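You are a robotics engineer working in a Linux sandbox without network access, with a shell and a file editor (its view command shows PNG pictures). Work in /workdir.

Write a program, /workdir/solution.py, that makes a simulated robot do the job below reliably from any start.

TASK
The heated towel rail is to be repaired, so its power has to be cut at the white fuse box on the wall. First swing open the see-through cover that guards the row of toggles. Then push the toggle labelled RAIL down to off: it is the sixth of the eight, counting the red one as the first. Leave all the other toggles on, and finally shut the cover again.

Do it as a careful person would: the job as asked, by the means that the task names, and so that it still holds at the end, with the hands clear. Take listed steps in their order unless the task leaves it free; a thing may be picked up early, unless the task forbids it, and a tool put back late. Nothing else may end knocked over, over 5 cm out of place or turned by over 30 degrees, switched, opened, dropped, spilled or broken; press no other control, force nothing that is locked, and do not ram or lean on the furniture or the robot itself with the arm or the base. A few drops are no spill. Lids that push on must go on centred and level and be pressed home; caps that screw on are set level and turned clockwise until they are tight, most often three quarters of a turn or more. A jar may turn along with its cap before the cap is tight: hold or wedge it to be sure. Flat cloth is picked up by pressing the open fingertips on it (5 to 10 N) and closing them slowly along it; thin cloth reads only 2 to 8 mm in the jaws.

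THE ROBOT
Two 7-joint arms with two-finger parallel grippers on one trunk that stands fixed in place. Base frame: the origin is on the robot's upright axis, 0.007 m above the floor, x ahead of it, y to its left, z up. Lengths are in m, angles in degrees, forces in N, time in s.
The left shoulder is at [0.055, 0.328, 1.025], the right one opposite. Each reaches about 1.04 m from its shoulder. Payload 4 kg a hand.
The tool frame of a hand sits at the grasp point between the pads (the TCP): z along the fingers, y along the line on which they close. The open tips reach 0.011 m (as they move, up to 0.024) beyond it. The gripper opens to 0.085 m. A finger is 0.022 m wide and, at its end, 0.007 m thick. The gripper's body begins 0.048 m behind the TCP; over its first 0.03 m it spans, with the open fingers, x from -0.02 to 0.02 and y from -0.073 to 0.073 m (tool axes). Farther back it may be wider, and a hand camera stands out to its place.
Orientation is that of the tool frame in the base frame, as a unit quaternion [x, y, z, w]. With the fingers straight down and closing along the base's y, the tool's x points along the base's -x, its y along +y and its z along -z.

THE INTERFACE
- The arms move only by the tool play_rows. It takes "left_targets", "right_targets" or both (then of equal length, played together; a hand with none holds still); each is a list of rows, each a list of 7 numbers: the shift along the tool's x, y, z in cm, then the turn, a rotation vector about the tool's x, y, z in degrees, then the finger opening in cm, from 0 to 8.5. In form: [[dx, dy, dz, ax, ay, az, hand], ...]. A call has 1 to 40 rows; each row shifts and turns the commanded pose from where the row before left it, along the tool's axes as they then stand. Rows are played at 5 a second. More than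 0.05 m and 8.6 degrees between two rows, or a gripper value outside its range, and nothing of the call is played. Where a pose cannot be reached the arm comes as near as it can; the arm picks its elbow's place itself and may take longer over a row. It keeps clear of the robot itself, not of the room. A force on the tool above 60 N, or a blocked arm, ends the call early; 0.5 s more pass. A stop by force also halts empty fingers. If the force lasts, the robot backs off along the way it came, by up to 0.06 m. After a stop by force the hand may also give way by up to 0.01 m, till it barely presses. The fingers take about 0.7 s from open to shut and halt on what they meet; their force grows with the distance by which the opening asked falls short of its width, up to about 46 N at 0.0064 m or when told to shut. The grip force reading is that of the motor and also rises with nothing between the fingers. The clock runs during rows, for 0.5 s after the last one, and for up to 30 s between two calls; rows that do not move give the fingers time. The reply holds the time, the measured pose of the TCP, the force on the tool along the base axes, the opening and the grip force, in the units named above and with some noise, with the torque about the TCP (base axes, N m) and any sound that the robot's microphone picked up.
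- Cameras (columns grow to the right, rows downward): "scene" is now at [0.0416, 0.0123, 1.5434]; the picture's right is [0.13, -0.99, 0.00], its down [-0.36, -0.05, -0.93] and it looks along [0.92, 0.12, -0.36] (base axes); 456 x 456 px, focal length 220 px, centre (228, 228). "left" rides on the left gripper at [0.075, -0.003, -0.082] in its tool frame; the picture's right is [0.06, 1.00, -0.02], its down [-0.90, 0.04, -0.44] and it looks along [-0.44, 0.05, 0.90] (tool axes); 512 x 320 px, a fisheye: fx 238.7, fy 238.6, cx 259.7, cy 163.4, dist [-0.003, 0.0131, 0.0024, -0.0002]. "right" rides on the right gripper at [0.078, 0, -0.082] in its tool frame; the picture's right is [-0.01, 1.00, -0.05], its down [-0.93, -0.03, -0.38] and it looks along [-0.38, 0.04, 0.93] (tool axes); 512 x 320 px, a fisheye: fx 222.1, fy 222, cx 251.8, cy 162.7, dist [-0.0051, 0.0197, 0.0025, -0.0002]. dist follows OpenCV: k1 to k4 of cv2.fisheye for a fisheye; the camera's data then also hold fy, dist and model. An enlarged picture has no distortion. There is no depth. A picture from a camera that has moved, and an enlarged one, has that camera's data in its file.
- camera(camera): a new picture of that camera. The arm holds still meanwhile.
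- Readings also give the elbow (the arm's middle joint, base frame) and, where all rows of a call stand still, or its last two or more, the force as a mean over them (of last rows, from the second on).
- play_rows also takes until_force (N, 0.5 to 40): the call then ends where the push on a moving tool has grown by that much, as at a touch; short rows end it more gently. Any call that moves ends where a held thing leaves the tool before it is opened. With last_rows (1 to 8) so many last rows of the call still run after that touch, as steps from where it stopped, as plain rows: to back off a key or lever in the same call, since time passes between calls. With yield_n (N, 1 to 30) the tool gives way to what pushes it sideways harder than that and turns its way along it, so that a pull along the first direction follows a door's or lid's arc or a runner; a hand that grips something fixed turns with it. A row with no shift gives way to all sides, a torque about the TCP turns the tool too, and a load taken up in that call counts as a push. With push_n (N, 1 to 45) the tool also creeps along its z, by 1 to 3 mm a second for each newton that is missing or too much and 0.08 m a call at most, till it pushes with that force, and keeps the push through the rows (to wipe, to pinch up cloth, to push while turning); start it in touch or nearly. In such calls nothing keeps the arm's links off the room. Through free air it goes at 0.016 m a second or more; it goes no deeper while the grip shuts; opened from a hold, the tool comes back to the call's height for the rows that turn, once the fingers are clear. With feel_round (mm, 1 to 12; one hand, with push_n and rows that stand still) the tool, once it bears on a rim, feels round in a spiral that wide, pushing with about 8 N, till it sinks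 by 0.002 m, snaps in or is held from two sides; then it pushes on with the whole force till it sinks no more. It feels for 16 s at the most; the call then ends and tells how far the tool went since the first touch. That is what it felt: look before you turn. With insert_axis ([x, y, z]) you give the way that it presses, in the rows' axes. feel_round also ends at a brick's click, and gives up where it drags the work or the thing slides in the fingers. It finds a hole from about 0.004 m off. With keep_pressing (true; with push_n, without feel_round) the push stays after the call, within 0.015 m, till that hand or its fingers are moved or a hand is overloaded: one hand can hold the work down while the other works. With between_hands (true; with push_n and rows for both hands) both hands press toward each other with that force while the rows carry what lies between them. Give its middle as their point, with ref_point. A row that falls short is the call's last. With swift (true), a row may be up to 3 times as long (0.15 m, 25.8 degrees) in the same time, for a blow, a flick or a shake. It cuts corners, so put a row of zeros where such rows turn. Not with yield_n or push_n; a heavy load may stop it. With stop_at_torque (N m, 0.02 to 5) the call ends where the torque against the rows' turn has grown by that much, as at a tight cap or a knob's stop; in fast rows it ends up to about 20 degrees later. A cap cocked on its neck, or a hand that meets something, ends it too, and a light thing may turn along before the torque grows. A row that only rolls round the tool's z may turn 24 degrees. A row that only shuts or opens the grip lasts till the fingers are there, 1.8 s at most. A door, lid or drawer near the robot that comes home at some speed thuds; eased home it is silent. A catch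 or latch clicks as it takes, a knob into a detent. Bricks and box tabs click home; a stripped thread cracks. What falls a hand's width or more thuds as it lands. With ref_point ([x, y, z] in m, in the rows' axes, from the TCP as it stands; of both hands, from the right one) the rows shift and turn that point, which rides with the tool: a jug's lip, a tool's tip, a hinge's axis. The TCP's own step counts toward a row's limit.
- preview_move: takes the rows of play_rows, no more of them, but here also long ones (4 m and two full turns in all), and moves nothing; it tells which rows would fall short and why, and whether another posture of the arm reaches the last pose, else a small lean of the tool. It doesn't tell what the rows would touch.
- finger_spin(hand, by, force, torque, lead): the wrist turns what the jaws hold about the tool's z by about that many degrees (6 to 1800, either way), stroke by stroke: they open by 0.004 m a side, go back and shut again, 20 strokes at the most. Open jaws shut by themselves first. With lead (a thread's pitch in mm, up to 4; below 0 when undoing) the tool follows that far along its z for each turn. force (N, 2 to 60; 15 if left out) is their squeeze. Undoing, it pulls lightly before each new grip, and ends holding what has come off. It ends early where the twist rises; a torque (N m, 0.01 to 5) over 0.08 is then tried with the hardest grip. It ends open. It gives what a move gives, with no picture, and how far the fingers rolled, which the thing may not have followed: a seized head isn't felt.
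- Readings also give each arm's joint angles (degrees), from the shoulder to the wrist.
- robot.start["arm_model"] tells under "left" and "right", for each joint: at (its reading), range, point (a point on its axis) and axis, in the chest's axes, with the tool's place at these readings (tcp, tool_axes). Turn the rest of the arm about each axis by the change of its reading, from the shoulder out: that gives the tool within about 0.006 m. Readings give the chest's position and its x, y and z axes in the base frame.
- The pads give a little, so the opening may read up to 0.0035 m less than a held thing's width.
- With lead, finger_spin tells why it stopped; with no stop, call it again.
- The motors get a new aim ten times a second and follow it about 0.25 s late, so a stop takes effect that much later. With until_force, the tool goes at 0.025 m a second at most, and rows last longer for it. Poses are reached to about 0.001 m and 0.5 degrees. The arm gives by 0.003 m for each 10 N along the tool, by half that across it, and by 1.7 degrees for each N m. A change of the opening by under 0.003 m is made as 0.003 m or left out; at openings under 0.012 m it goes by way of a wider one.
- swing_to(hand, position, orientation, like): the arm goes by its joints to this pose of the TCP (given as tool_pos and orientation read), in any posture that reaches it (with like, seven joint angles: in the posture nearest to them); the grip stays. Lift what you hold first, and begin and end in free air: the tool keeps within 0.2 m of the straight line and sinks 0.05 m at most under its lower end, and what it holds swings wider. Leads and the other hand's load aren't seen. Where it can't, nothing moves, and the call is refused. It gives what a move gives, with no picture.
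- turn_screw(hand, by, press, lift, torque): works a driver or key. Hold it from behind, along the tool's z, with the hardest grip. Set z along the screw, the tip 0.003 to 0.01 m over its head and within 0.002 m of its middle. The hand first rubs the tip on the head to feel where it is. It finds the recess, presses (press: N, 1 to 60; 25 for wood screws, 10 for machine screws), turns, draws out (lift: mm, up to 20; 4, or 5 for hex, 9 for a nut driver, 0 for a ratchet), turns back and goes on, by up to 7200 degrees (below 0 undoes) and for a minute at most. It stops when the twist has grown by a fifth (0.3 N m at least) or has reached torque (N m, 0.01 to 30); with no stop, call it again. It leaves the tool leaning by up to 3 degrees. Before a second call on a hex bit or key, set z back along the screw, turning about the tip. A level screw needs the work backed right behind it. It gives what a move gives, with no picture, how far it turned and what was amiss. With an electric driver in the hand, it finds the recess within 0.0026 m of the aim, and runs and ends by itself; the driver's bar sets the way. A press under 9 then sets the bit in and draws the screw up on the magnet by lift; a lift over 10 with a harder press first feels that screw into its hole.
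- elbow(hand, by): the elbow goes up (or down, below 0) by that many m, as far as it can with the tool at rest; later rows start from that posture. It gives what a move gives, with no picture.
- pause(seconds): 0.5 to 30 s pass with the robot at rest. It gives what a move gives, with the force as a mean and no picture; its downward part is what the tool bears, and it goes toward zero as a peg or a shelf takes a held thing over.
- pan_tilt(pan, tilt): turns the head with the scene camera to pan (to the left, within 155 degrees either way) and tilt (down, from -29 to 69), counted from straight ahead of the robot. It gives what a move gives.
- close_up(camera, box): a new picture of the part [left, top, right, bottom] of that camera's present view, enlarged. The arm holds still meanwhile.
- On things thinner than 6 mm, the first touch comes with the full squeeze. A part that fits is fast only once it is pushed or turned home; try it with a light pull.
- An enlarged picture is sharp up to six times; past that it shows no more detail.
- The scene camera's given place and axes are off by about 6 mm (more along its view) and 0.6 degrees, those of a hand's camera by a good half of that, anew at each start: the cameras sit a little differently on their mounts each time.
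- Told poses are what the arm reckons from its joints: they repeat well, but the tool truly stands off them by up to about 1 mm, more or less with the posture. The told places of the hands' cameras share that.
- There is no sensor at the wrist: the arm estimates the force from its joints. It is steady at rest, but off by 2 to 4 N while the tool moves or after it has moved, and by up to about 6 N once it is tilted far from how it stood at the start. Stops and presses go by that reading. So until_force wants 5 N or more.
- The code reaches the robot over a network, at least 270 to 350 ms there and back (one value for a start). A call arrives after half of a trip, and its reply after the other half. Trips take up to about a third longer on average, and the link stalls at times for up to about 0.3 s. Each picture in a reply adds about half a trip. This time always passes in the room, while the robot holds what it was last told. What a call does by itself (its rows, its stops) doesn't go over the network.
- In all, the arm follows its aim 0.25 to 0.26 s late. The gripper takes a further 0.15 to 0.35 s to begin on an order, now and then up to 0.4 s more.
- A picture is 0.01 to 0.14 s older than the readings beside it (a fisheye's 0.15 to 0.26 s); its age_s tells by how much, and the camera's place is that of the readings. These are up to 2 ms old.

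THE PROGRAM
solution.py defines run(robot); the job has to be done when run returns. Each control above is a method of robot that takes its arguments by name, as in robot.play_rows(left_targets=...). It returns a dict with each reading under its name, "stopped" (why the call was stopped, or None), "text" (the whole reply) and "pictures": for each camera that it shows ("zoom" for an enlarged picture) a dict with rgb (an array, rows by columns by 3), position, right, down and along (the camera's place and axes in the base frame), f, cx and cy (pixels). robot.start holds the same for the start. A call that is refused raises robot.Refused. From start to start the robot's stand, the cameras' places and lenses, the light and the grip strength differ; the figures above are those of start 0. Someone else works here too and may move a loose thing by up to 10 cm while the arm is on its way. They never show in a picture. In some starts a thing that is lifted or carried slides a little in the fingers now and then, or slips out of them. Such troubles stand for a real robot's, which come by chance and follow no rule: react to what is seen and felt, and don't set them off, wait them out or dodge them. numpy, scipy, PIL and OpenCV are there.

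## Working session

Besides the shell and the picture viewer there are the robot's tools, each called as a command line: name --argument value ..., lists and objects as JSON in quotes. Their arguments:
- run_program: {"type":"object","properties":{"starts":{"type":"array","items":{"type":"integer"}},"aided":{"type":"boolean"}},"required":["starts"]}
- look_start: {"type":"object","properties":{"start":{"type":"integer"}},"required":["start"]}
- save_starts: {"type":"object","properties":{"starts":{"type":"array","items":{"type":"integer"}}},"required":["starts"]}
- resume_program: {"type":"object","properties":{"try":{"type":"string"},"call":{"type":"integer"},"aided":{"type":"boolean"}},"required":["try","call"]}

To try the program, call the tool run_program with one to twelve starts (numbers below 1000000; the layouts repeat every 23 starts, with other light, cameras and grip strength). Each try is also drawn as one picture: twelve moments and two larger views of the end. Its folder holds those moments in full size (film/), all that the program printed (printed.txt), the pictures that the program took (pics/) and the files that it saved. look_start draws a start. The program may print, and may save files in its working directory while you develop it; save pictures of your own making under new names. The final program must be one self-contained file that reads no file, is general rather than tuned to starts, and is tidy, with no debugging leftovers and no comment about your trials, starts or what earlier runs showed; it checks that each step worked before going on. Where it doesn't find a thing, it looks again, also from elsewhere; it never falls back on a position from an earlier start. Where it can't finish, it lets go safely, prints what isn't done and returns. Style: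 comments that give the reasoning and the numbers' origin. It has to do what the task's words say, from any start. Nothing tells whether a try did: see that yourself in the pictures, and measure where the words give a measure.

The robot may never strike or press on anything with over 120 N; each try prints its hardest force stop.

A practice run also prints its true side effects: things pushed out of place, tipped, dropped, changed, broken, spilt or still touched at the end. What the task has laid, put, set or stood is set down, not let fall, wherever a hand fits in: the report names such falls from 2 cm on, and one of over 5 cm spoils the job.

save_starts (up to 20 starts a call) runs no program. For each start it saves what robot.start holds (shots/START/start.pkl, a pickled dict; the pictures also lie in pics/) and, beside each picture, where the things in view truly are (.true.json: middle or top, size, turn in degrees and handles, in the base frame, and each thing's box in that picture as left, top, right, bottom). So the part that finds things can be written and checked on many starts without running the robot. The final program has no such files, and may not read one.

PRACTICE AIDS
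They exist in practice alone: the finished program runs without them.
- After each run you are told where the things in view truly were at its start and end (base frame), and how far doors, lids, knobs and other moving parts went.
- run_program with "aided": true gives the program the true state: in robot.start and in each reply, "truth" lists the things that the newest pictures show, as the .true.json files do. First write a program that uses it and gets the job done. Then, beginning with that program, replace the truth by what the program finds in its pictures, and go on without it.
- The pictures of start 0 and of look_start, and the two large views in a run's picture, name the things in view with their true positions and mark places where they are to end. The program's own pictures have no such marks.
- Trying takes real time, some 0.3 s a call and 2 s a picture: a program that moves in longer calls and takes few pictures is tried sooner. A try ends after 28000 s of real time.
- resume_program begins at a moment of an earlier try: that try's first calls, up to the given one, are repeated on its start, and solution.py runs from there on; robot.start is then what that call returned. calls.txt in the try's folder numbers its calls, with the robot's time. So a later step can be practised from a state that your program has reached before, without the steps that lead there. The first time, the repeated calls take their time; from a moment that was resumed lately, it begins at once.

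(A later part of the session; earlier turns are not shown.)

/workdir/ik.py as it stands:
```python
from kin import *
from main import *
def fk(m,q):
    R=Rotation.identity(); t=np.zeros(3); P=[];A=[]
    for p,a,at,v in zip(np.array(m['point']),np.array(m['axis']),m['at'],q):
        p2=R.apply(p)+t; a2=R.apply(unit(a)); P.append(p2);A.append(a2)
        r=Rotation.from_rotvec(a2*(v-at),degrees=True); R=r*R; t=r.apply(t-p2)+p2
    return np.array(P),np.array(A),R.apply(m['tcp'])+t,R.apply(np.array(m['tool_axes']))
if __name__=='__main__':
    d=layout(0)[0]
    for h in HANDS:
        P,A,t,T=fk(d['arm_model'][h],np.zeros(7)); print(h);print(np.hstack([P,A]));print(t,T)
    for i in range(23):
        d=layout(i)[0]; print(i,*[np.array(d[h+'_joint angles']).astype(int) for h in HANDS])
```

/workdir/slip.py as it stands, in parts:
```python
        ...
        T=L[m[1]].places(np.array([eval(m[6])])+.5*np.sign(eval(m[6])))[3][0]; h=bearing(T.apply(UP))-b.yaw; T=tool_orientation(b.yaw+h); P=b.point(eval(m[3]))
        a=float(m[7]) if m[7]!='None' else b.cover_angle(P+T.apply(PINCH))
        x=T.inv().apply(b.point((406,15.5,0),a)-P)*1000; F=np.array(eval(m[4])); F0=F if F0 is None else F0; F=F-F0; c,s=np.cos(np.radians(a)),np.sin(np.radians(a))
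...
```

```bash
cd /workdir && cat main.py dev.py > solution.py && sed -i 's/b.cover_angle(P+T.apply(PINCH))/bearing(b.local(P+T.apply(PINCH)))-2.3/' slip.py
```

```text
(no output)
```

run_program --starts '[63,13,67,80]' --aided true

```text
start 63: the program ran to its end; ended at 200 s after 107 calls; force stops 0; side effects: none; picture: runs/024_start63/film.png
truly, at the start (base frame, m): fuse box cover middle [0.661, 0.671, 1.52], turned to 0.0 degrees (shut 0.0, open 110.0); boiler filling tap middle [0.649, -0.478, 1.071], turned to -0.0 degrees (shut 0.0, open 90.0); shoe dryer timer middle [0.507, 0.31, 0.821], turned to 0.0 degrees (shut 0.0, open 180.0); wind-up torch switch middle [0.617, 0.313, 0.862], slid to 0.0 (shut 0.0, open 0.015); wind-up torch middle [0.666, 0.314, 0.834], turned -89.0 degrees; key safe door middle [0.663, 0.216, 1.412], turned to 0.0 degrees (shut 0.0, open 110.0); torch crank middle [0.714, 0.315, 0.874], turned to -0.0 degrees (shut 0.0, open 360.0)
truly, at the end (base frame, m): fuse box cover middle [0.661, 0.671, 1.52], turned to 0.0 degrees (shut 0.0, open 110.0); towel rail breaker middle [0.676, 0.599, 1.493], slid to -0.0 (shut 0.0, open 0.015); boiler filling tap middle [0.649, -0.478, 1.071], turned to -0.0 degrees (shut 0.0, open 90.0); shoe dryer timer middle [0.507, 0.31, 0.821], turned to 0.0 degrees (shut 0.0, open 180.0); wind-up torch switch middle [0.617, 0.313, 0.862], slid to 0.0 (shut 0.0, open 0.015); wind-up torch middle [0.666, 0.314, 0.834], turned -89.0 degrees; key safe door middle [0.663, 0.216, 1.412], turned to 0.0 degrees (shut 0.0, open 110.0)
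truly, parts that move: fuse box cover turns from 0 (shut) to 110 (open) degrees: 0 at the start, 0 to 92.2 on the way, 0 at the end; boiler filling tap turns from 0 (shut) to 90 (open) degrees: -0 at the start, -0 to -0 on the way, -0 at the end; shoe dryer timer turns from 0 (shut) to 180 (open) degrees: 0 at the start, 0 to 0 on the way, 0 at the end; wind-up torch switch slides from 0 (shut) to 15 (open) mm: 0 at the start, 0 to 0 on the way, 0 at the end; key safe door turns from 0 (shut) to 110 (open) degrees: 0 at the start, 0 to 0 on the way, 0 at the end; torch crank turns from 0 (shut) to 360 (open) degrees: -0 at the start, -0 to -0 on the way, -0 at the end; towel rail breaker slides from 0 (shut) to 15 (open) mm: 14.9 at the start, -0 to 14.9 on the way, -0 at the end; boiler breaker slides from 0 (shut) to 15 (open) mm: 14.9 at the start, 14.9 to 14.9 on the way, 14.9 at the end
Done: RAIL is off and the cover is shut.

start 13: the program ran to its end; ended at 211 s after 115 calls; force stops 0; side effects: none; picture: runs/024_start13/film.png
truly, at the start (base frame, m): fuse box cover middle [0.859, -0.086, 1.358], turned to 15.3 degrees (shut 0.0, open 110.0); key safe door middle [0.572, -0.384, 1.263], turned to 0.0 degrees (shut 0.0, open 110.0); key safe middle wheel middle [0.571, -0.38, 1.385], turned to 0.0 degrees (shut 0.0, open 324.0); key safe left wheel middle [0.622, -0.338, 1.385], turned to 0.0 degrees (shut 0.0, open 324.0); shoe dryer timer middle [0.552, -0.223, 0.738], turned to 0.0 degrees (shut 0.0, open 180.0)
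truly, at the end (base frame, m): fuse box cover middle [0.888, -0.133, 1.358], turned to 0.0 degrees (shut 0.0, open 110.0); towel rail breaker middle [0.847, -0.182, 1.335], slid to -0.0 (shut 0.0, open 0.013); key safe door middle [0.572, -0.384, 1.263], turned to 0.0 degrees (shut 0.0, open 110.0); key safe middle wheel middle [0.571, -0.38, 1.385], turned to 0.0 degrees (shut 0.0, open 324.0); key safe left wheel middle [0.622, -0.338, 1.385], turned to 0.0 degrees (shut 0.0, open 324.0); shoe dryer timer middle [0.552, -0.223, 0.738], turned to 0.0 degrees (shut 0.0, open 180.0)
truly, parts that move: fuse box cover turns from 0 (shut) to 110 (open) degrees: 15.3 at the start, -0 to 95.3 on the way, 0 at the end; key safe door turns from 0 (shut) to 110 (open) degrees: 0 at the start, 0 to 0 on the way, 0 at the end; key safe middle wheel turns from 0 (shut) to 324 (open) degrees: 0 at the start, 0 to 0 on the way, 0 at the end; key safe left wheel turns from 0 (shut) to 324 (open) degrees: 0 at the start, 0 to 0 on the way, 0 at the end; shoe dryer timer turns from 0 (shut) to 180 (open) degrees: 0 at the start, 0 to 0 on the way, 0 at the end; towel rail breaker slides from 0 (shut) to 13 (open) mm: 13.2 at the start, -0 to 13.2 on the way, -0 at the end; laundry breaker slides from 0 (shut) to 13 (open) mm: 13.2 at the start, 13.2 to 13.2 on the way, 13.2 at the end; bench sockets breaker slides from 0 (shut) to 13 (open) mm: 13.2 at the start, 13.2 to 13.2 on the way, 13.2 at the end
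Done: RAIL is off and the cover is shut.

start 67: the program ran to its end; ended at 299 s after 173 calls; force stops 0; side effects: none; picture: runs/024_start67/film.png
truly, at the start (base frame, m): fuse box cover middle [0.92, -0.113, 1.497], turned to 10.0 degrees (shut 0.0, open 110.0); key safe door middle [0.596, -0.422, 1.392], turned to 0.0 degrees (shut 0.0, open 110.0); shoe dryer timer middle [0.573, -0.246, 0.816], turned to 0.0 degrees (shut 0.0, open 180.0); wind-up torch switch middle [0.642, -0.329, 0.856], slid to 0.0 (shut 0.0, open 0.015); wind-up torch middle [0.673, -0.366, 0.828], turned -140.0 degrees; torch crank middle [0.703, -0.402, 0.867], turned to -0.0 degrees (shut 0.0, open 360.0); key safe right wheel middle [0.539, -0.464, 1.526], turned to 0.0 degrees (shut 0.0, open 324.0)
truly, at the end (base frame, m): fuse box cover middle [0.942, -0.145, 1.497], turned to 0.0 degrees (shut 0.0, open 110.0); towel rail breaker middle [0.897, -0.2, 1.471], slid to -0.0 (shut 0.0, open 0.015); key safe door middle [0.596, -0.422, 1.392], turned to 0.0 degrees (shut 0.0, open 110.0); shoe dryer timer middle [0.573, -0.246, 0.816], turned to 0.0 degrees (shut 0.0, open 180.0); wind-up torch switch middle [0.642, -0.329, 0.856], slid to 0.0 (shut 0.0, open 0.015); wind-up torch middle [0.673, -0.366, 0.828], turned -140.0 degrees; torch crank middle [0.703, -0.402, 0.867], turned to -0.0 degrees (shut 0.0, open 360.0)
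truly, parts that move: fuse box cover turns from 0 (shut) to 110 (open) degrees: 10 at the start, 0 to 89.3 on the way, 0 at the end; key safe door turns from 0 (shut) to 110 (open) degrees: 0 at the start, 0 to 0 on the way, 0 at the end; shoe dryer timer turns from 0 (shut) to 180 (open) degrees: 0 at the start, 0 to 0 on the way, 0 at the end; wind-up torch switch slides from 0 (shut) to 15 (open) mm: 0 at the start, 0 to 0 on the way, 0 at the end; torch crank turns from 0 (shut) to 360 (open) degrees: -0 at the start, -0 to -0 on the way, -0 at the end; key safe right wheel turns from 0 (shut) to 324 (open) degrees: 0 at the start, 0 to 0 on the way, 0 at the end; towel rail breaker slides from 0 (shut) to 15 (open) mm: 14.5 at the start, -0 to 14.5 on the way, -0 at the end; laundry breaker slides from 0 (shut) to 15 (open) mm: 14.5 at the start, 14.5 to 14.5 on the way, 14.5 at the end
Done: RAIL is off and the cover is shut.

start 80: the program ran to its end; ended at 322 s after 181 calls; force stops 0; side effects: none; picture: runs/024_start80/film.png
truly, at the start (base frame, m): fuse box cover middle [0.936, -0.205, 1.522], turned to 0.0 degrees (shut 0.0, open 110.0); shoe dryer timer middle [0.59, -0.383, 0.829], turned to 0.0 degrees (shut 0.0, open 180.0); wind-up torch switch middle [0.676, -0.451, 0.87], slid to 0.0 (shut 0.0, open 0.015)
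truly, at the end (base frame, m): fuse box cover middle [0.936, -0.205, 1.522], turned to -0.0 degrees (shut 0.0, open 110.0); towel rail breaker middle [0.903, -0.269, 1.495], slid to -0.0 (shut 0.0, open 0.015); shoe dryer timer middle [0.59, -0.383, 0.829], turned to 0.0 degrees (shut 0.0, open 180.0); wind-up torch switch middle [0.676, -0.451, 0.87], slid to 0.0 (shut 0.0, open 0.015)
truly, parts that move: fuse box cover turns from 0 (shut) to 110 (open) degrees: 0 at the start, 0 to 95.6 on the way, -0 at the end; shoe dryer timer turns from 0 (shut) to 180 (open) degrees: 0 at the start, 0 to 0 on the way, 0 at the end; wind-up torch switch slides from 0 (shut) to 15 (open) mm: 0 at the start, 0 to 0 on the way, 0 at the end; towel rail breaker slides from 0 (shut) to 15 (open) mm: 14.8 at the start, -0 to 14.8 on the way, -0 at the end; laundry breaker slides from 0 (shut) to 15 (open) mm: 14.8 at the start, 14.8 to 14.8 on the way, 14.8 at the end; bench sockets breaker slides from 0 (shut) to 15 (open) mm: 14.8 at the start, 14.8 to 14.8 on the way, 14.8 at the end; store sockets breaker slides from 0 (shut) to 15 (open) mm: 14.8 at the start, 14.8 to 14.8 on the way, 14.8 at the end; boiler breaker slides from 0 (shut) to 15 (open) mm: 14.8 at the start, 14.8 to 14.8 on the way, 14.8 at the end
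Done: RAIL is off and the cover is shut.
```

```bash
cd /workdir && python3 st.py 024; python3 slip.py 024; grep -hE "^ +[lr] [0-9]+ (12|25|40) t" runs/01[79]*/log.txt runs/02[034]*/log.txt | grep "w 0.0[34]" | sed -E 's/q \[[^]]*\] el \[[^]]*\]//' | cut -c1-125 | awk '{print $1,$3,$6,$7,$10,$11,$12,$17,$18,$22}' | paste - - ; grep -h TOGGLE runs/020_start57/log.txt runs/024_start80/log.txt
```

```text
13(L13) t 210.1 sw 6 dq [5, 6] ref 0 tf 0 oor 0 mg 17 el 537 F 9 M TTTTT take TT sw TT push T clk 1 cov ('-0.3', '0.77') tog 0.70 [-1.6, -0.6, -0.5]
63(L17) t 199.2 sw 0 dq [] ref 0 tf 0 oor 0 mg 17 el 576 F 13 M TTTTT take TT sw TT push T clk 1 cov ('-0.3', '0.72') tog 0.64 [-1.4, -0.5, 0.4]
67(L21) t 298.4 sw 6 dq [7, 10] ref 0 tf 0 oor 0 mg 16 el 179 F 5 M TTTTTTTTT take TTT sw TTT push T clk 1 cov ('-0.3', '0.69') tog 0.62 [-1.5, -1.4, 0.4]
80(L11) t 321.1 sw 4 dq [1, 3] ref 0 tf 0 oor 0 mg 22 el 247 F 15 M TTTTTTTTT take TTTT sw TTTT push T clk 1 cov ('-0.4', '0.70') tog 0.31 [-2.1, -1.4, -0.5]
024:13 l 15/6 (-6,19) | 28/23 (-6,20) r0 t-1 | 54/62 (-6,20) r4 t-2 | 80/92 (-6,19) r-3 t-2 | 95/104 (-6,19) r-2 t-1
024:13 l 95/106 (-6,18) | 80/95 (-6,19) r-1 t1 | 54/64 (-7,18) r-6 t2 | 28/24 (-8,16) r-6 t1 | 3/-4 (-10,16) r-6 t-2
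024:63 l 0/-5 (-8,18) | 3/-4 (-8,18) r0 t1 | 28/31 (-6,18) r-0 t-2 | 54/71 (-5,17) r-1 t-3 | 79/90 (-4,17) r-0 t-3 | 92/105 (-3,16) r5 t-1
024:63 l 92/108 (-5,19) | 81/101 (-5,19) r-4 t3 | 55/79 (-5,20) r7 t5 | 28/34 (-4,21) r7 t2 | 2/-3 (-4,22) r0 t0
024:67 l 10/15 (-6,19) | 28/24 (-6,19) r-2 t0 | 53/62 (-5,19) r-3 t-5 | 79/95 (-4,19) r-0 t-5 | 89/107 (-4,18) r-2 t-3
024:67 l 89/108 (-5,19) | 80/102 (-5,19) r-5 t4 | 54/66 (-6,20) r-2 t2 | 28/25 (-6,20) r-2 t2 | 27/24 (-6,19) r-2 t1
024:67 r 27/60 (-4,18) | 3/28 (-5,17) r1 t3
024:80 r 0/16 (-7,17) | 3/19 (-7,18) r-2 t-2 | 28/47 (-5,19) r-5 t-2 | 40/59 (-5,19) r-6 t-3
024:80 l 40/21 (-6,17) | 54/40 (-5,18) r2 t-2 | 80/80 (-4,21) r8 t-4 | 95/104 (-4,19) r-2 t-3
024:80 l 95/104 (-5,19) | 81/87 (-5,19) r-6 t5 | 55/43 (-7,16) r-13 t2 | 41/23 (-9,15) r-9 t-0
024:80 r 41/61 (-3,18) | 28/49 (-4,16) r1 t4 | 3/20 (-7,14) r-4 t2
l 12 [388.6, 28.7, [-3.0, 5.0, 2.0] heard: click 14	l 12 [391.6, 32.9, [0.0, 1.0, -2.0] heard: click 13
r 12 [406.7, 31.4, [-2.0, 7.0, 1.0] heard: click 16	r 12 [404.4, 30.7, [7.0, 3.0, 0.0] heard: click 16
l 12 [396.8, 35.1, [-6.0, -8.0, 8.0] heard: click 8	l 12 [397.2, 32.5, [-8.0, 2.0, 8.0] heard: click 13
l 12 [399.5, 32.4, [-3.0, 3.0, 1.0] heard: click 15	r 12 [406.4, 31.0, [-3.0, 1.0, -1.0] heard: click 15
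l 12 [390.7, 29.4, [-5.0, -1.0, -0.0] heard: click 16	r 12 [402.8, 30.1, [-0.0, 2.0, 5.0] heard: click 18
l 12 [400.4, 33.7, [1.0, 2.0, 2.0] heard: click 14	l 12 [399.4, 31.2, [-1.0, 5.0, -1.0] heard: click 16
l 12 [401.1, 35.9, [-1.0, 7.0, 2.0] heard: click 11	l 12 [391.4, 30.8, [-2.0, 6.0, -4.0] heard: click 15
r 12 [405.6, 31.2, [-3.0, -2.0, 0.0] heard: click 9	l 12 [396.2, 30.1, [4.0, 3.0, 1.0] heard: click 16
l 12 [397.5, 31.1, [0.0, 3.0, 1.0] heard: click 15	r 12 [399.0, 27.3, [-4.0, 3.0, 1.0] heard: click 19
l 12 [397.4, 32.0, [-2.0, -7.0, 9.0] heard: click 8	l 12 [396.4, 31.0, [-7.0, 4.0, 5.0] heard: click 14
r 12 [402.7, 27.1, [-2.0, 0.0, 4.0] heard: click 20	l 12 [390.4, 28.1, [5.0, 5.0, 2.0] heard: click 15
l 12 [399.1, 37.2, [-5.0, 9.0, -2.0] heard: click 11	l 12 [392.5, 30.6, [-5.0, 4.0, 0.0] heard: click 16
r 12 [403.8, 34.8, [-6.0, 1.0, 6.0] heard: click 16	l 12 [393.8, 31.9, [-1.0, 9.0, 0.0] heard: click 14
l 12 [400.7, 33.8, [-5.0, 1.0, 4.0] heard: click 14	r 12 [406.9, 31.0, [-2.0, -1.0, 5.0] heard: click 18
r 12 [402.9, 30.2, [-5.0, -12.0, 8.0] heard: click 10	
TOGGLE 0.69 0.59 0.99 0.83 0.80 -0.73 0.53 0.39
TOGGLE 0.71 0.52 0.96 0.79 0.74 -0.68 0.48 0.31
```

```bash
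cd /workdir && python3 - <<'EOF'
import ast,re
s=open('main.py').read(); t=ast.parse(s)
names=set()
for n in ast.walk(t):
    if isinstance(n,(ast.FunctionDef,ast.ClassDef)): names.add(n.name)
    elif isinstance(n,ast.Name) and isinstance(n.ctx,ast.Store): names.add(n.id)
    elif isinstance(n,ast.Attribute) and isinstance(n.ctx,ast.Store): names.add(n.attr)
    elif isinstance(n,ast.alias): names.add(n.asname or n.name)
print('unused',[n for n in names if len(re.findall(r'\b%s\b'%n,s))<2])
for f in ast.walk(t):
    if isinstance(f,ast.FunctionDef):
        st={n.id for n in ast.walk(f) if isinstance(n,ast.Name) and isinstance(n.ctx,ast.Store)}|{a.arg for a in f.args.args}
        ld={n.id for n in ast.walk(f) if isinstance(n,ast.Name) and isinstance(n.ctx,ast.Load)}
        if st-ld-{'_','self'}: print(f.name,st-ld)
print(max(map(len,s.split('\n'))))
EOF
sed -n 1,72p main.py; sed -n '/^def fin_slack/,/# The toggle/p' main.py
```

```text
unused ['run']
116
"""Cut the towel rail's power: open the fuse box's cover, push toggle six down, shut the cover.

The box is found by its row of eight dark slots, the first with a red toggle and the second with
a blue one. Only its proportions are taken as known. Its place, heading and size, and the way the
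cameras sit on their mounts, are fitted to the slots' edges in pictures from the head and hands.

The cover's handle is an upright fin. It is pinched by its top and bottom, so that it can pivot
between the pads: no arm here could turn with the cover all the way. The box hangs at the edge of
the arms' reach, so each stroke goes to the arm that reaches it, with a hand-over where needed.
"""
import contextlib
import copy

import cv2
import numpy as np
from scipy import ndimage
from scipy.optimize import least_squares
from scipy.spatial.transform import Rotation

# The box's proportions, triangulated from pictures, in mm at scale 1. Axes: u to the right along
# the wall, n out of it, z up; the origin lies on the hinge, level with the handle's middle.
SLOT_U = 43.3 + 48.0 * np.arange(8)
RAIL = 5                                    # the sixth toggle, the red one being the first
FACE_N = -20.5                              # the breakers' faces, in which the slots lie
SLOT_HALF, SLOT_TOP, SLOT_BOTTOM = 11.0, -2.8, -32.8
TOGGLE_TIP_N, TOGGLE_HALF_WIDTH, TOGGLE_HALF_HEIGHT = -10.0, 9.0, 5.0
ON_Z, OFF_Z = -10.8, -24.8                  # a toggle's middle at the two ends of its slide
FIN = ((401, 2, -20), (411, 26, 20), 3.0)   # opposite corners and edge radius; turns with the cover
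TRAY = ((2, -26, -82), (418, 2, 82), 3.0)   # the see-through cover itself
FIN_MIDDLE = np.mean(FIN[:2], axis=0)
FURNITURE_U, FURNITURE_N = 920.0, 230.0     # the boiler to the box's right: its near side and its front
SMALLEST_SCALE = 0.9                        # sizes vary by 8 percent; the smallest box is the nearest

# The task's figures for how far the told camera poses are off (mm along the picture's right, down
# and along, then degrees about them): by the mount, and anew in each posture of an arm.
MOUNT_SIGMA = {"scene": np.array([6, 6, 10, 0.6, 0.6, 0.6]),
               "left": np.array([3.5, 3.5, 5, 0.35, 0.35, 0.35]),
               "right": np.array([3.5, 3.5, 5, 0.35, 0.35, 0.35])}
POSTURE_SIGMA = np.array([0.4, 0.4, 0.4, 0.05, 0.05, 0.05])

# The hand, in m and tool axes. It works level, closing up and down, its camera to the left (+x).
HANDS = ("left", "right")
# The pads press hardest at their tips, so that is where a pinched thing pivots: held deeper, the fin
# would roll out sideways. Off centre, the fingers' sides clear the cover's edge.
PINCH = np.array([-0.005, 0.0, 0.019])
# The spot of the fin (box axes) that is put there. As it pivots the fin creeps a few mm across the pads:
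# in opening that brings the cover's edge up to the fingers, in shutting the fin out to their side.
OPENING_SPOT, SHUTTING_SPOT = (404.0, 17.0, 0.0), (406.0, 15.0, 0.0)
PAD_CORNER = np.array([-0.011, 0.0, 0.023])  # the corner of the nearly shut tips that is nearest the wall
FIN_JAWS, TOGGLE_JAWS, WIDE_JAWS = 0.068, 0.026, 0.085
LEAST_SLACK = 0.007                         # of the arm's full stretch: the elbow stays bent by 16 degrees
HAND_CLEARANCE = 0.12                       # in a swing: the open gripper's half width, and 45 mm to spare
ELBOW_CLEARANCE = 0.1                       # the arm's half thickness, and 45 mm to spare
NECK_CLEARANCE = 0.15                       # off the robot's upright axis
MAX_STRAIN = 20.0                           # a joint at its end costs 30: no mere look is worth that

# From the arm model: at zero an arm stands upright, its joints turning about z and y by turns.
JOINT_SENSE = {"left": (-1, 1, 1, 1, 1, 1, 1), "right": (1, 1, -1, 1, -1, 1, -1)}
TOOL_AT_ZERO = Rotation.from_euler("z", 180, degrees=True)

# Angles in degrees. A heading is the fingers' direction, from square to the wall toward the hinge.
MAX_HEADING = 50.0      # beyond it the gripper's body nears whatever hangs beside the box
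MAX_LEAN = 108.0        # heading + cover angle; at about 115 the fingers' sides meet the cover's edge
WIDE_OPEN = 95.0        # past a right angle, yet well short of the hinge's stop
OPEN_ENOUGH = 75.0      # from here on a hand and its camera pass the cover on their way to the toggle
NEARLY_SHUT = 2.5       # the last 18 mm, round the catch, go slowly
SHUT_WITHIN = 0.8       # 6 mm at the handle: more than the errors of sight and feel, less than the catch

# Of the cover's outline, clutter such as the breakers' rims accounts for up to a half.
FAIR_MATCH, SURE_MATCH = 0.5, 0.58

UP = np.array([0.0, 0.0, 1.0])
def fin_slack(angle):
    """The reach to be kept in hand at the fin: more where the cover has to be pressed home."""
    return np.interp(angle, [30.0, 60.0], [0.022, LEAST_SLACK])


class Job:
    def __init__(self, robot):
        self.sight = Sight(robot)
        self.arms = [Arm(robot, hand, self) for hand in HANDS]
        self.angle = 0.0        # the cover's, as last seen or felt
        self.spot = OPENING_SPOT
        self.spans = {}         # for each arm, the cover's angles between which it reaches the fin

    @property
    def box(self):
        return self.sight.box

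    def off_wall(self, points):
        return (points - self.box.hinge) @ self.box.out

    def off_furniture(self, points):
        u, n, _ = self.box.local(points).T
        return np.hypot(np.maximum(FURNITURE_U - u, 0.0), np.maximum(n - FURNITURE_N, 0.0)) * self.box.mm

    def off_cover(self, points):
        local = self.box.local(points, self.angle)
        return np.linalg.norm(local - np.clip(local, TRAY[0], TRAY[1]), axis=-1) * self.box.mm

    def resting_place(self, arm):
        """Near where the hand hangs: low enough for the head to see over the wrist, and with room to roll."""
        u, n, z = self.box.local(arm.pose[0])
        # The camera's bracket sweeps 0.14 m; only the wall within 0.45 m of the box is taken to be flat.
        return self.box.point((min(u, 720.0), max(n, 240.0), min(z, -350.0)))

    def handy_heading(self, arm, point):
        """A heading that keeps the wrist bent, and away from its camera: there its joints have room."""
        return min(bearing(point - arm.links.shoulder) - self.box.yaw - 22.0, 20.0)

    # Finding the box

    def locate(self):
        self.sight.search()
        self.angle = self.see_cover(-1.0, 25.0)     # most likely shut or ajar
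        self.survey(self.scout())
        for arm in self.arms:
            reached = [a for a in np.arange(0.0, WIDE_OPEN + 0.5) if self.reaches_fin(arm, a)]
            if reached:
                self.spans[arm] = min(reached), max(reached)
        if not any(low == 0.0 for low, _ in self.spans.values()):
            raise Trouble("the cover's handle is out of reach")
        # Each hand that will be needed looks now, while the cover leaves it room.
        self.survey(min(self.spans, key=lambda arm: (self.short_of(arm, 0.0), arm.rest is None)))
        self.survey(self.toggle_arm())

    def scout(self):
        """The arm on the hinge's side, which will be needed in any case."""
        open_fin = self.box.point(FIN_MIDDLE, WIDE_OPEN)
        return min(self.arms, key=lambda arm: np.linalg.norm(open_fin - arm.links.shoulder))

    def see_cover(self, low, high):
        """The cover's angle as the head sees it; failing that, as a hand does from beyond its sweep."""
        angle = self.sight.find_cover("scene", low, high)
        if angle is None:
            arm = self.scout()
            arm.make_ready(self.resting_place(arm))
            for swing in (0, -10):
                if angle is None and arm.travel(self.viewpoint(arm, swing, 0, TRAY[1][0]), most=MAX_STRAIN):
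                    self.sight.measure(arm.hand)
                    angle = self.sight.find_cover(arm.hand, low, high)
            arm.withdraw()
        if angle is None:
            raise Trouble("the cover's handle was not seen")
        return angle

    def viewpoint(self, arm, swing, roll, jut):
        """A pose from which the hand's camera looks at the row, clear of a cover that juts out so far."""
        middle = self.box.point((SLOT_U.mean(), FACE_N, ON_Z))
        heading = np.clip(bearing(middle - arm.links.shoulder) - self.box.yaw - 10.0, 5.0, 46.0) + swing
        # 0.14 m before the cover's edge leaves room for the fin and the open fingers.
        clearance = max(0.2, jut * self.box.mm + 0.14)
        options = []
        for pitch in range(-20, 26, 5):
            facing = tool_orientation(self.box.yaw + heading, pitch, roll)
            position, gaze = middle - facing.apply(arm.eye), facing.apply(arm.gaze)
            nearest = (clearance - self.off_wall(position)) / -(gaze @ self.box.out)
            # Looking up gains reach, but bends the wrist backward; from farther off there is less to see.
            options += [((position - (nearest + back) * gaze, facing), ((pitch + 8) / 15) ** 2 + (back / 0.06) ** 2)
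                        for back in np.arange(0.0, 0.25, 0.02)]
        return arm.links.easiest(options, 0.04)[0]

    def survey(self, arm):
        """Look at the row with a hand turned three ways: that tells its camera's mount from the box's place."""
        if self.sight.count(arm.hand) >= 3:
            return
        arm.make_ready(self.resting_place(arm))
        jut = TRAY[1][0] * np.sin(np.radians(self.angle)) if self.angle < OPEN_ENOUGH else 0.0
        for swing, roll in ((0, 0), (-12, 35), (3, -35), (20, 40), (20, 0), (0, 55), (-12, -25), (10, 20)):
            if arm.travel(self.viewpoint(arm, swing, roll, jut), most=MAX_STRAIN):
                self.sight.measure(arm.hand)
            if self.sight.count(arm.hand) >= 4:
                break
        arm.withdraw()
        if self.sight.count(arm.hand) < 3:
            raise Trouble(f"the {arm.hand} hand's camera did not make out the toggles")

    # The cover

    def fin_pose(self, arm, angle, offset=0.0):
        """The pose that pinches the fin at that angle of the cover, or stands off it."""
        point = self.box.point(self.spot, angle) + offset
        options = []
        handy = self.handy_heading(arm, point)
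        # Toward the hinge it may lean by 5 degrees only, or the fingertips' corner would meet the cover.
        steepest = MAX_HEADING if np.linalg.norm(offset) > 0.02 else min(MAX_HEADING, MAX_LEAN - angle)
        for heading in np.arange(steepest, max(-5.5 - angle, -25.0), -1.0):
            facing = tool_orientation(self.box.yaw + heading)
            # Leaning more than 80 degrees brings the fingers near the cover's edge: only reach is worth that.
            options.append(((point - facing.apply(PINCH), facing),
                            ((heading - handy) / 25.0) ** 2 + shortfall(80.0, heading + angle, 40.0)))
        return arm.links.easiest(options, fin_slack(angle))[0]

    def reaches_fin(self, arm, angle):
        return arm.links.slack(self.fin_pose(arm, angle)) >= fin_slack(angle)

    def way_to_fin(self, arm, angle):
        """Poses from 0.15 m off to the fin: along the fingers, but never from behind the cover's plane."""
        _, facing = self.fin_pose(arm, angle)
        yaw = min(bearing(facing.apply(UP)), self.box.yaw - angle + 80.0)
        return [self.fin_pose(arm, angle, -gap * level(yaw)) for gap in (0.15, 0.06, 0.03, 0.0)]

    def holds_fin(self, arm):
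        # The pads give by up to 3.5 mm.
        return abs(arm.width - (FIN[1][2] - FIN[0][2]) * self.box.mm) < 0.005

    def felt_angle(self, arm):
        return bearing(self.box.local(arm.place_of(PINCH))) - bearing(self.spot)

    def take_fin(self, arm, end):
        """Go up to the fin, check its place from there and pinch it; True if it is held."""
        way = self.way_to_fin(arm, self.angle)
        arc = [self.fin_pose(arm, a) for a in np.linspace(self.angle, end, int(abs(end - self.angle) / 8.0) + 2)]
        if not arm.travel(way[0], way[1:2] + arc + self.way_to_fin(arm, end)[1::-1]):
            return False
        arm.jaws, arm.way_back = FIN_JAWS, way[:1]
        arm.follow(way[1:2])
        # The hand's camera tells the angle only where the fin's path runs across its view.
        if bearing(way[1][1].apply(UP)) - self.box.yaw + self.angle > 55.0:
            score, angle = self.sight.match_cover(arm.hand, self.angle - 4.0, self.angle + 4.0)
            if score > FAIR_MATCH:
                self.angle = angle
                way = self.way_to_fin(arm, self.angle)
        arm.way_back = way[2::-1]
        if not arm.creep(way[2:]):
            return False
        arm.set_jaws(0.0)
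        return self.holds_fin(arm)

    def lead(self, arm, end):
        """Lead the held fin along its arc; True if it is still held."""
        angle, wider = self.angle, 0.0
        checks = [a for a in (NEARLY_SHUT, 28.0, 54.0, 80.0) if min(angle, end) < a < max(angle, end)]
        for stop in sorted(checks, reverse=bool(end < angle)) + [end]:
            # Ease it out of the catch, and go slowly where the arm nears its full stretch.
            step = 0.003 if max(angle, stop) <= NEARLY_SHUT else 0.01 if max(angle, stop) > 80.0 else 0.025
            angles = np.linspace(angle, stop, int(abs(stop - angle) / 2.5) + 2)[1:]
            outward = level(self.box.yaw - angles - 90.0)
            poses = [self.fin_pose(arm, a, wider * r) for a, r in zip(angles, outward)]
            if arm.follow(poses, step, loaded=True):
                # The fin may creep between the pads; what the arm gives way tells the arc's true radius.
                wider = np.clip(wider + (arm.pose[0] - poses[-1][0]) @ outward[-1], -0.015, 0.015)
            if not self.holds_fin(arm) or abs(self.felt_angle(arm) - stop) > 8.0:
                return False
            angle = stop
        return True

    def swing(self, arm, end):
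        """Take the held cover to that angle, pressing it home if it is to be shut; True if still held."""
        held = self.lead(arm, max(end, NEARLY_SHUT))
        if held and end == 0.0:
            for force in (12, 25, 40):      # no harder than the catch needs; it may need 36 N
                arm.push(-self.box.out, force, 0.025, step=0.002)
                if "click" in arm.reading["text"]:
                    break
        if arm.aim and np.linalg.norm(arm.aim[0] - arm.pose[0]) < 0.02:
            arm.follow([arm.pose], loaded=True)     # slacken, or the arm would flick the cover as it lets go
        self.angle = self.felt_angle(arm)
        arm.way_back = self.way_to_fin(arm, self.angle)[2::-1]
        return held

    def short_of(self, arm, angle):
        return abs(np.clip(angle, *self.spans[arm]) - angle)

    def next_stroke(self, goal):
        """The arm that takes the cover nearest the goal, and the angle at which it is to let go."""
        able = [arm for arm in self.spans if self.short_of(arm, max(self.angle, 0.0)) < 1.5]
        if not able:
            raise Trouble("the cover's handle is out of reach")
        arm = min(able, key=lambda a: (self.short_of(a, goal), a.rest is None))
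        if self.short_of(arm, goal) == 0.0:
            return arm, goal
        # Hand over well within what both arms reach, but early: half open, the cover points at the head.
        lows, highs = zip(*self.spans.values())
        return arm, min((max(lows) + min(highs)) / 2, max(lows) + 18.0)

    def move_cover(self, goal, within):
        for _ in range(6):      # two strokes at most, and some to spare for a miss or a slip
            if abs(self.angle - goal) < within:
                return
            arm, end = self.next_stroke(goal)
            self.survey(arm)
            led = self.take_fin(arm, end) and self.swing(arm, end)
            arm.set_jaws(FIN_JAWS)
            arm.withdraw()
            seen = self.see_cover(self.angle - 5.0, self.angle + 5.0)
            # A cover that stands out from the wall is felt better than it is seen, unless it has moved since.
            if not led or end == 0.0 or abs(seen - self.angle) > 4.5:
                self.angle = seen

    def open_cover(self):
        self.move_cover(max(high for _, high in self.spans.values()), 5.0)
        if self.angle < OPEN_ENOUGH:
            raise Trouble(f"the cover opened by only {self.angle:.0f} degrees")

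    def shut_cover(self):
        self.spot = SHUTTING_SPOT
        self.move_cover(0.0, SHUT_WITHIN)
        if self.angle >= SHUT_WITHIN:
            raise Trouble(f"the cover stays open by {self.angle:.0f} degrees")

    # The toggle
```

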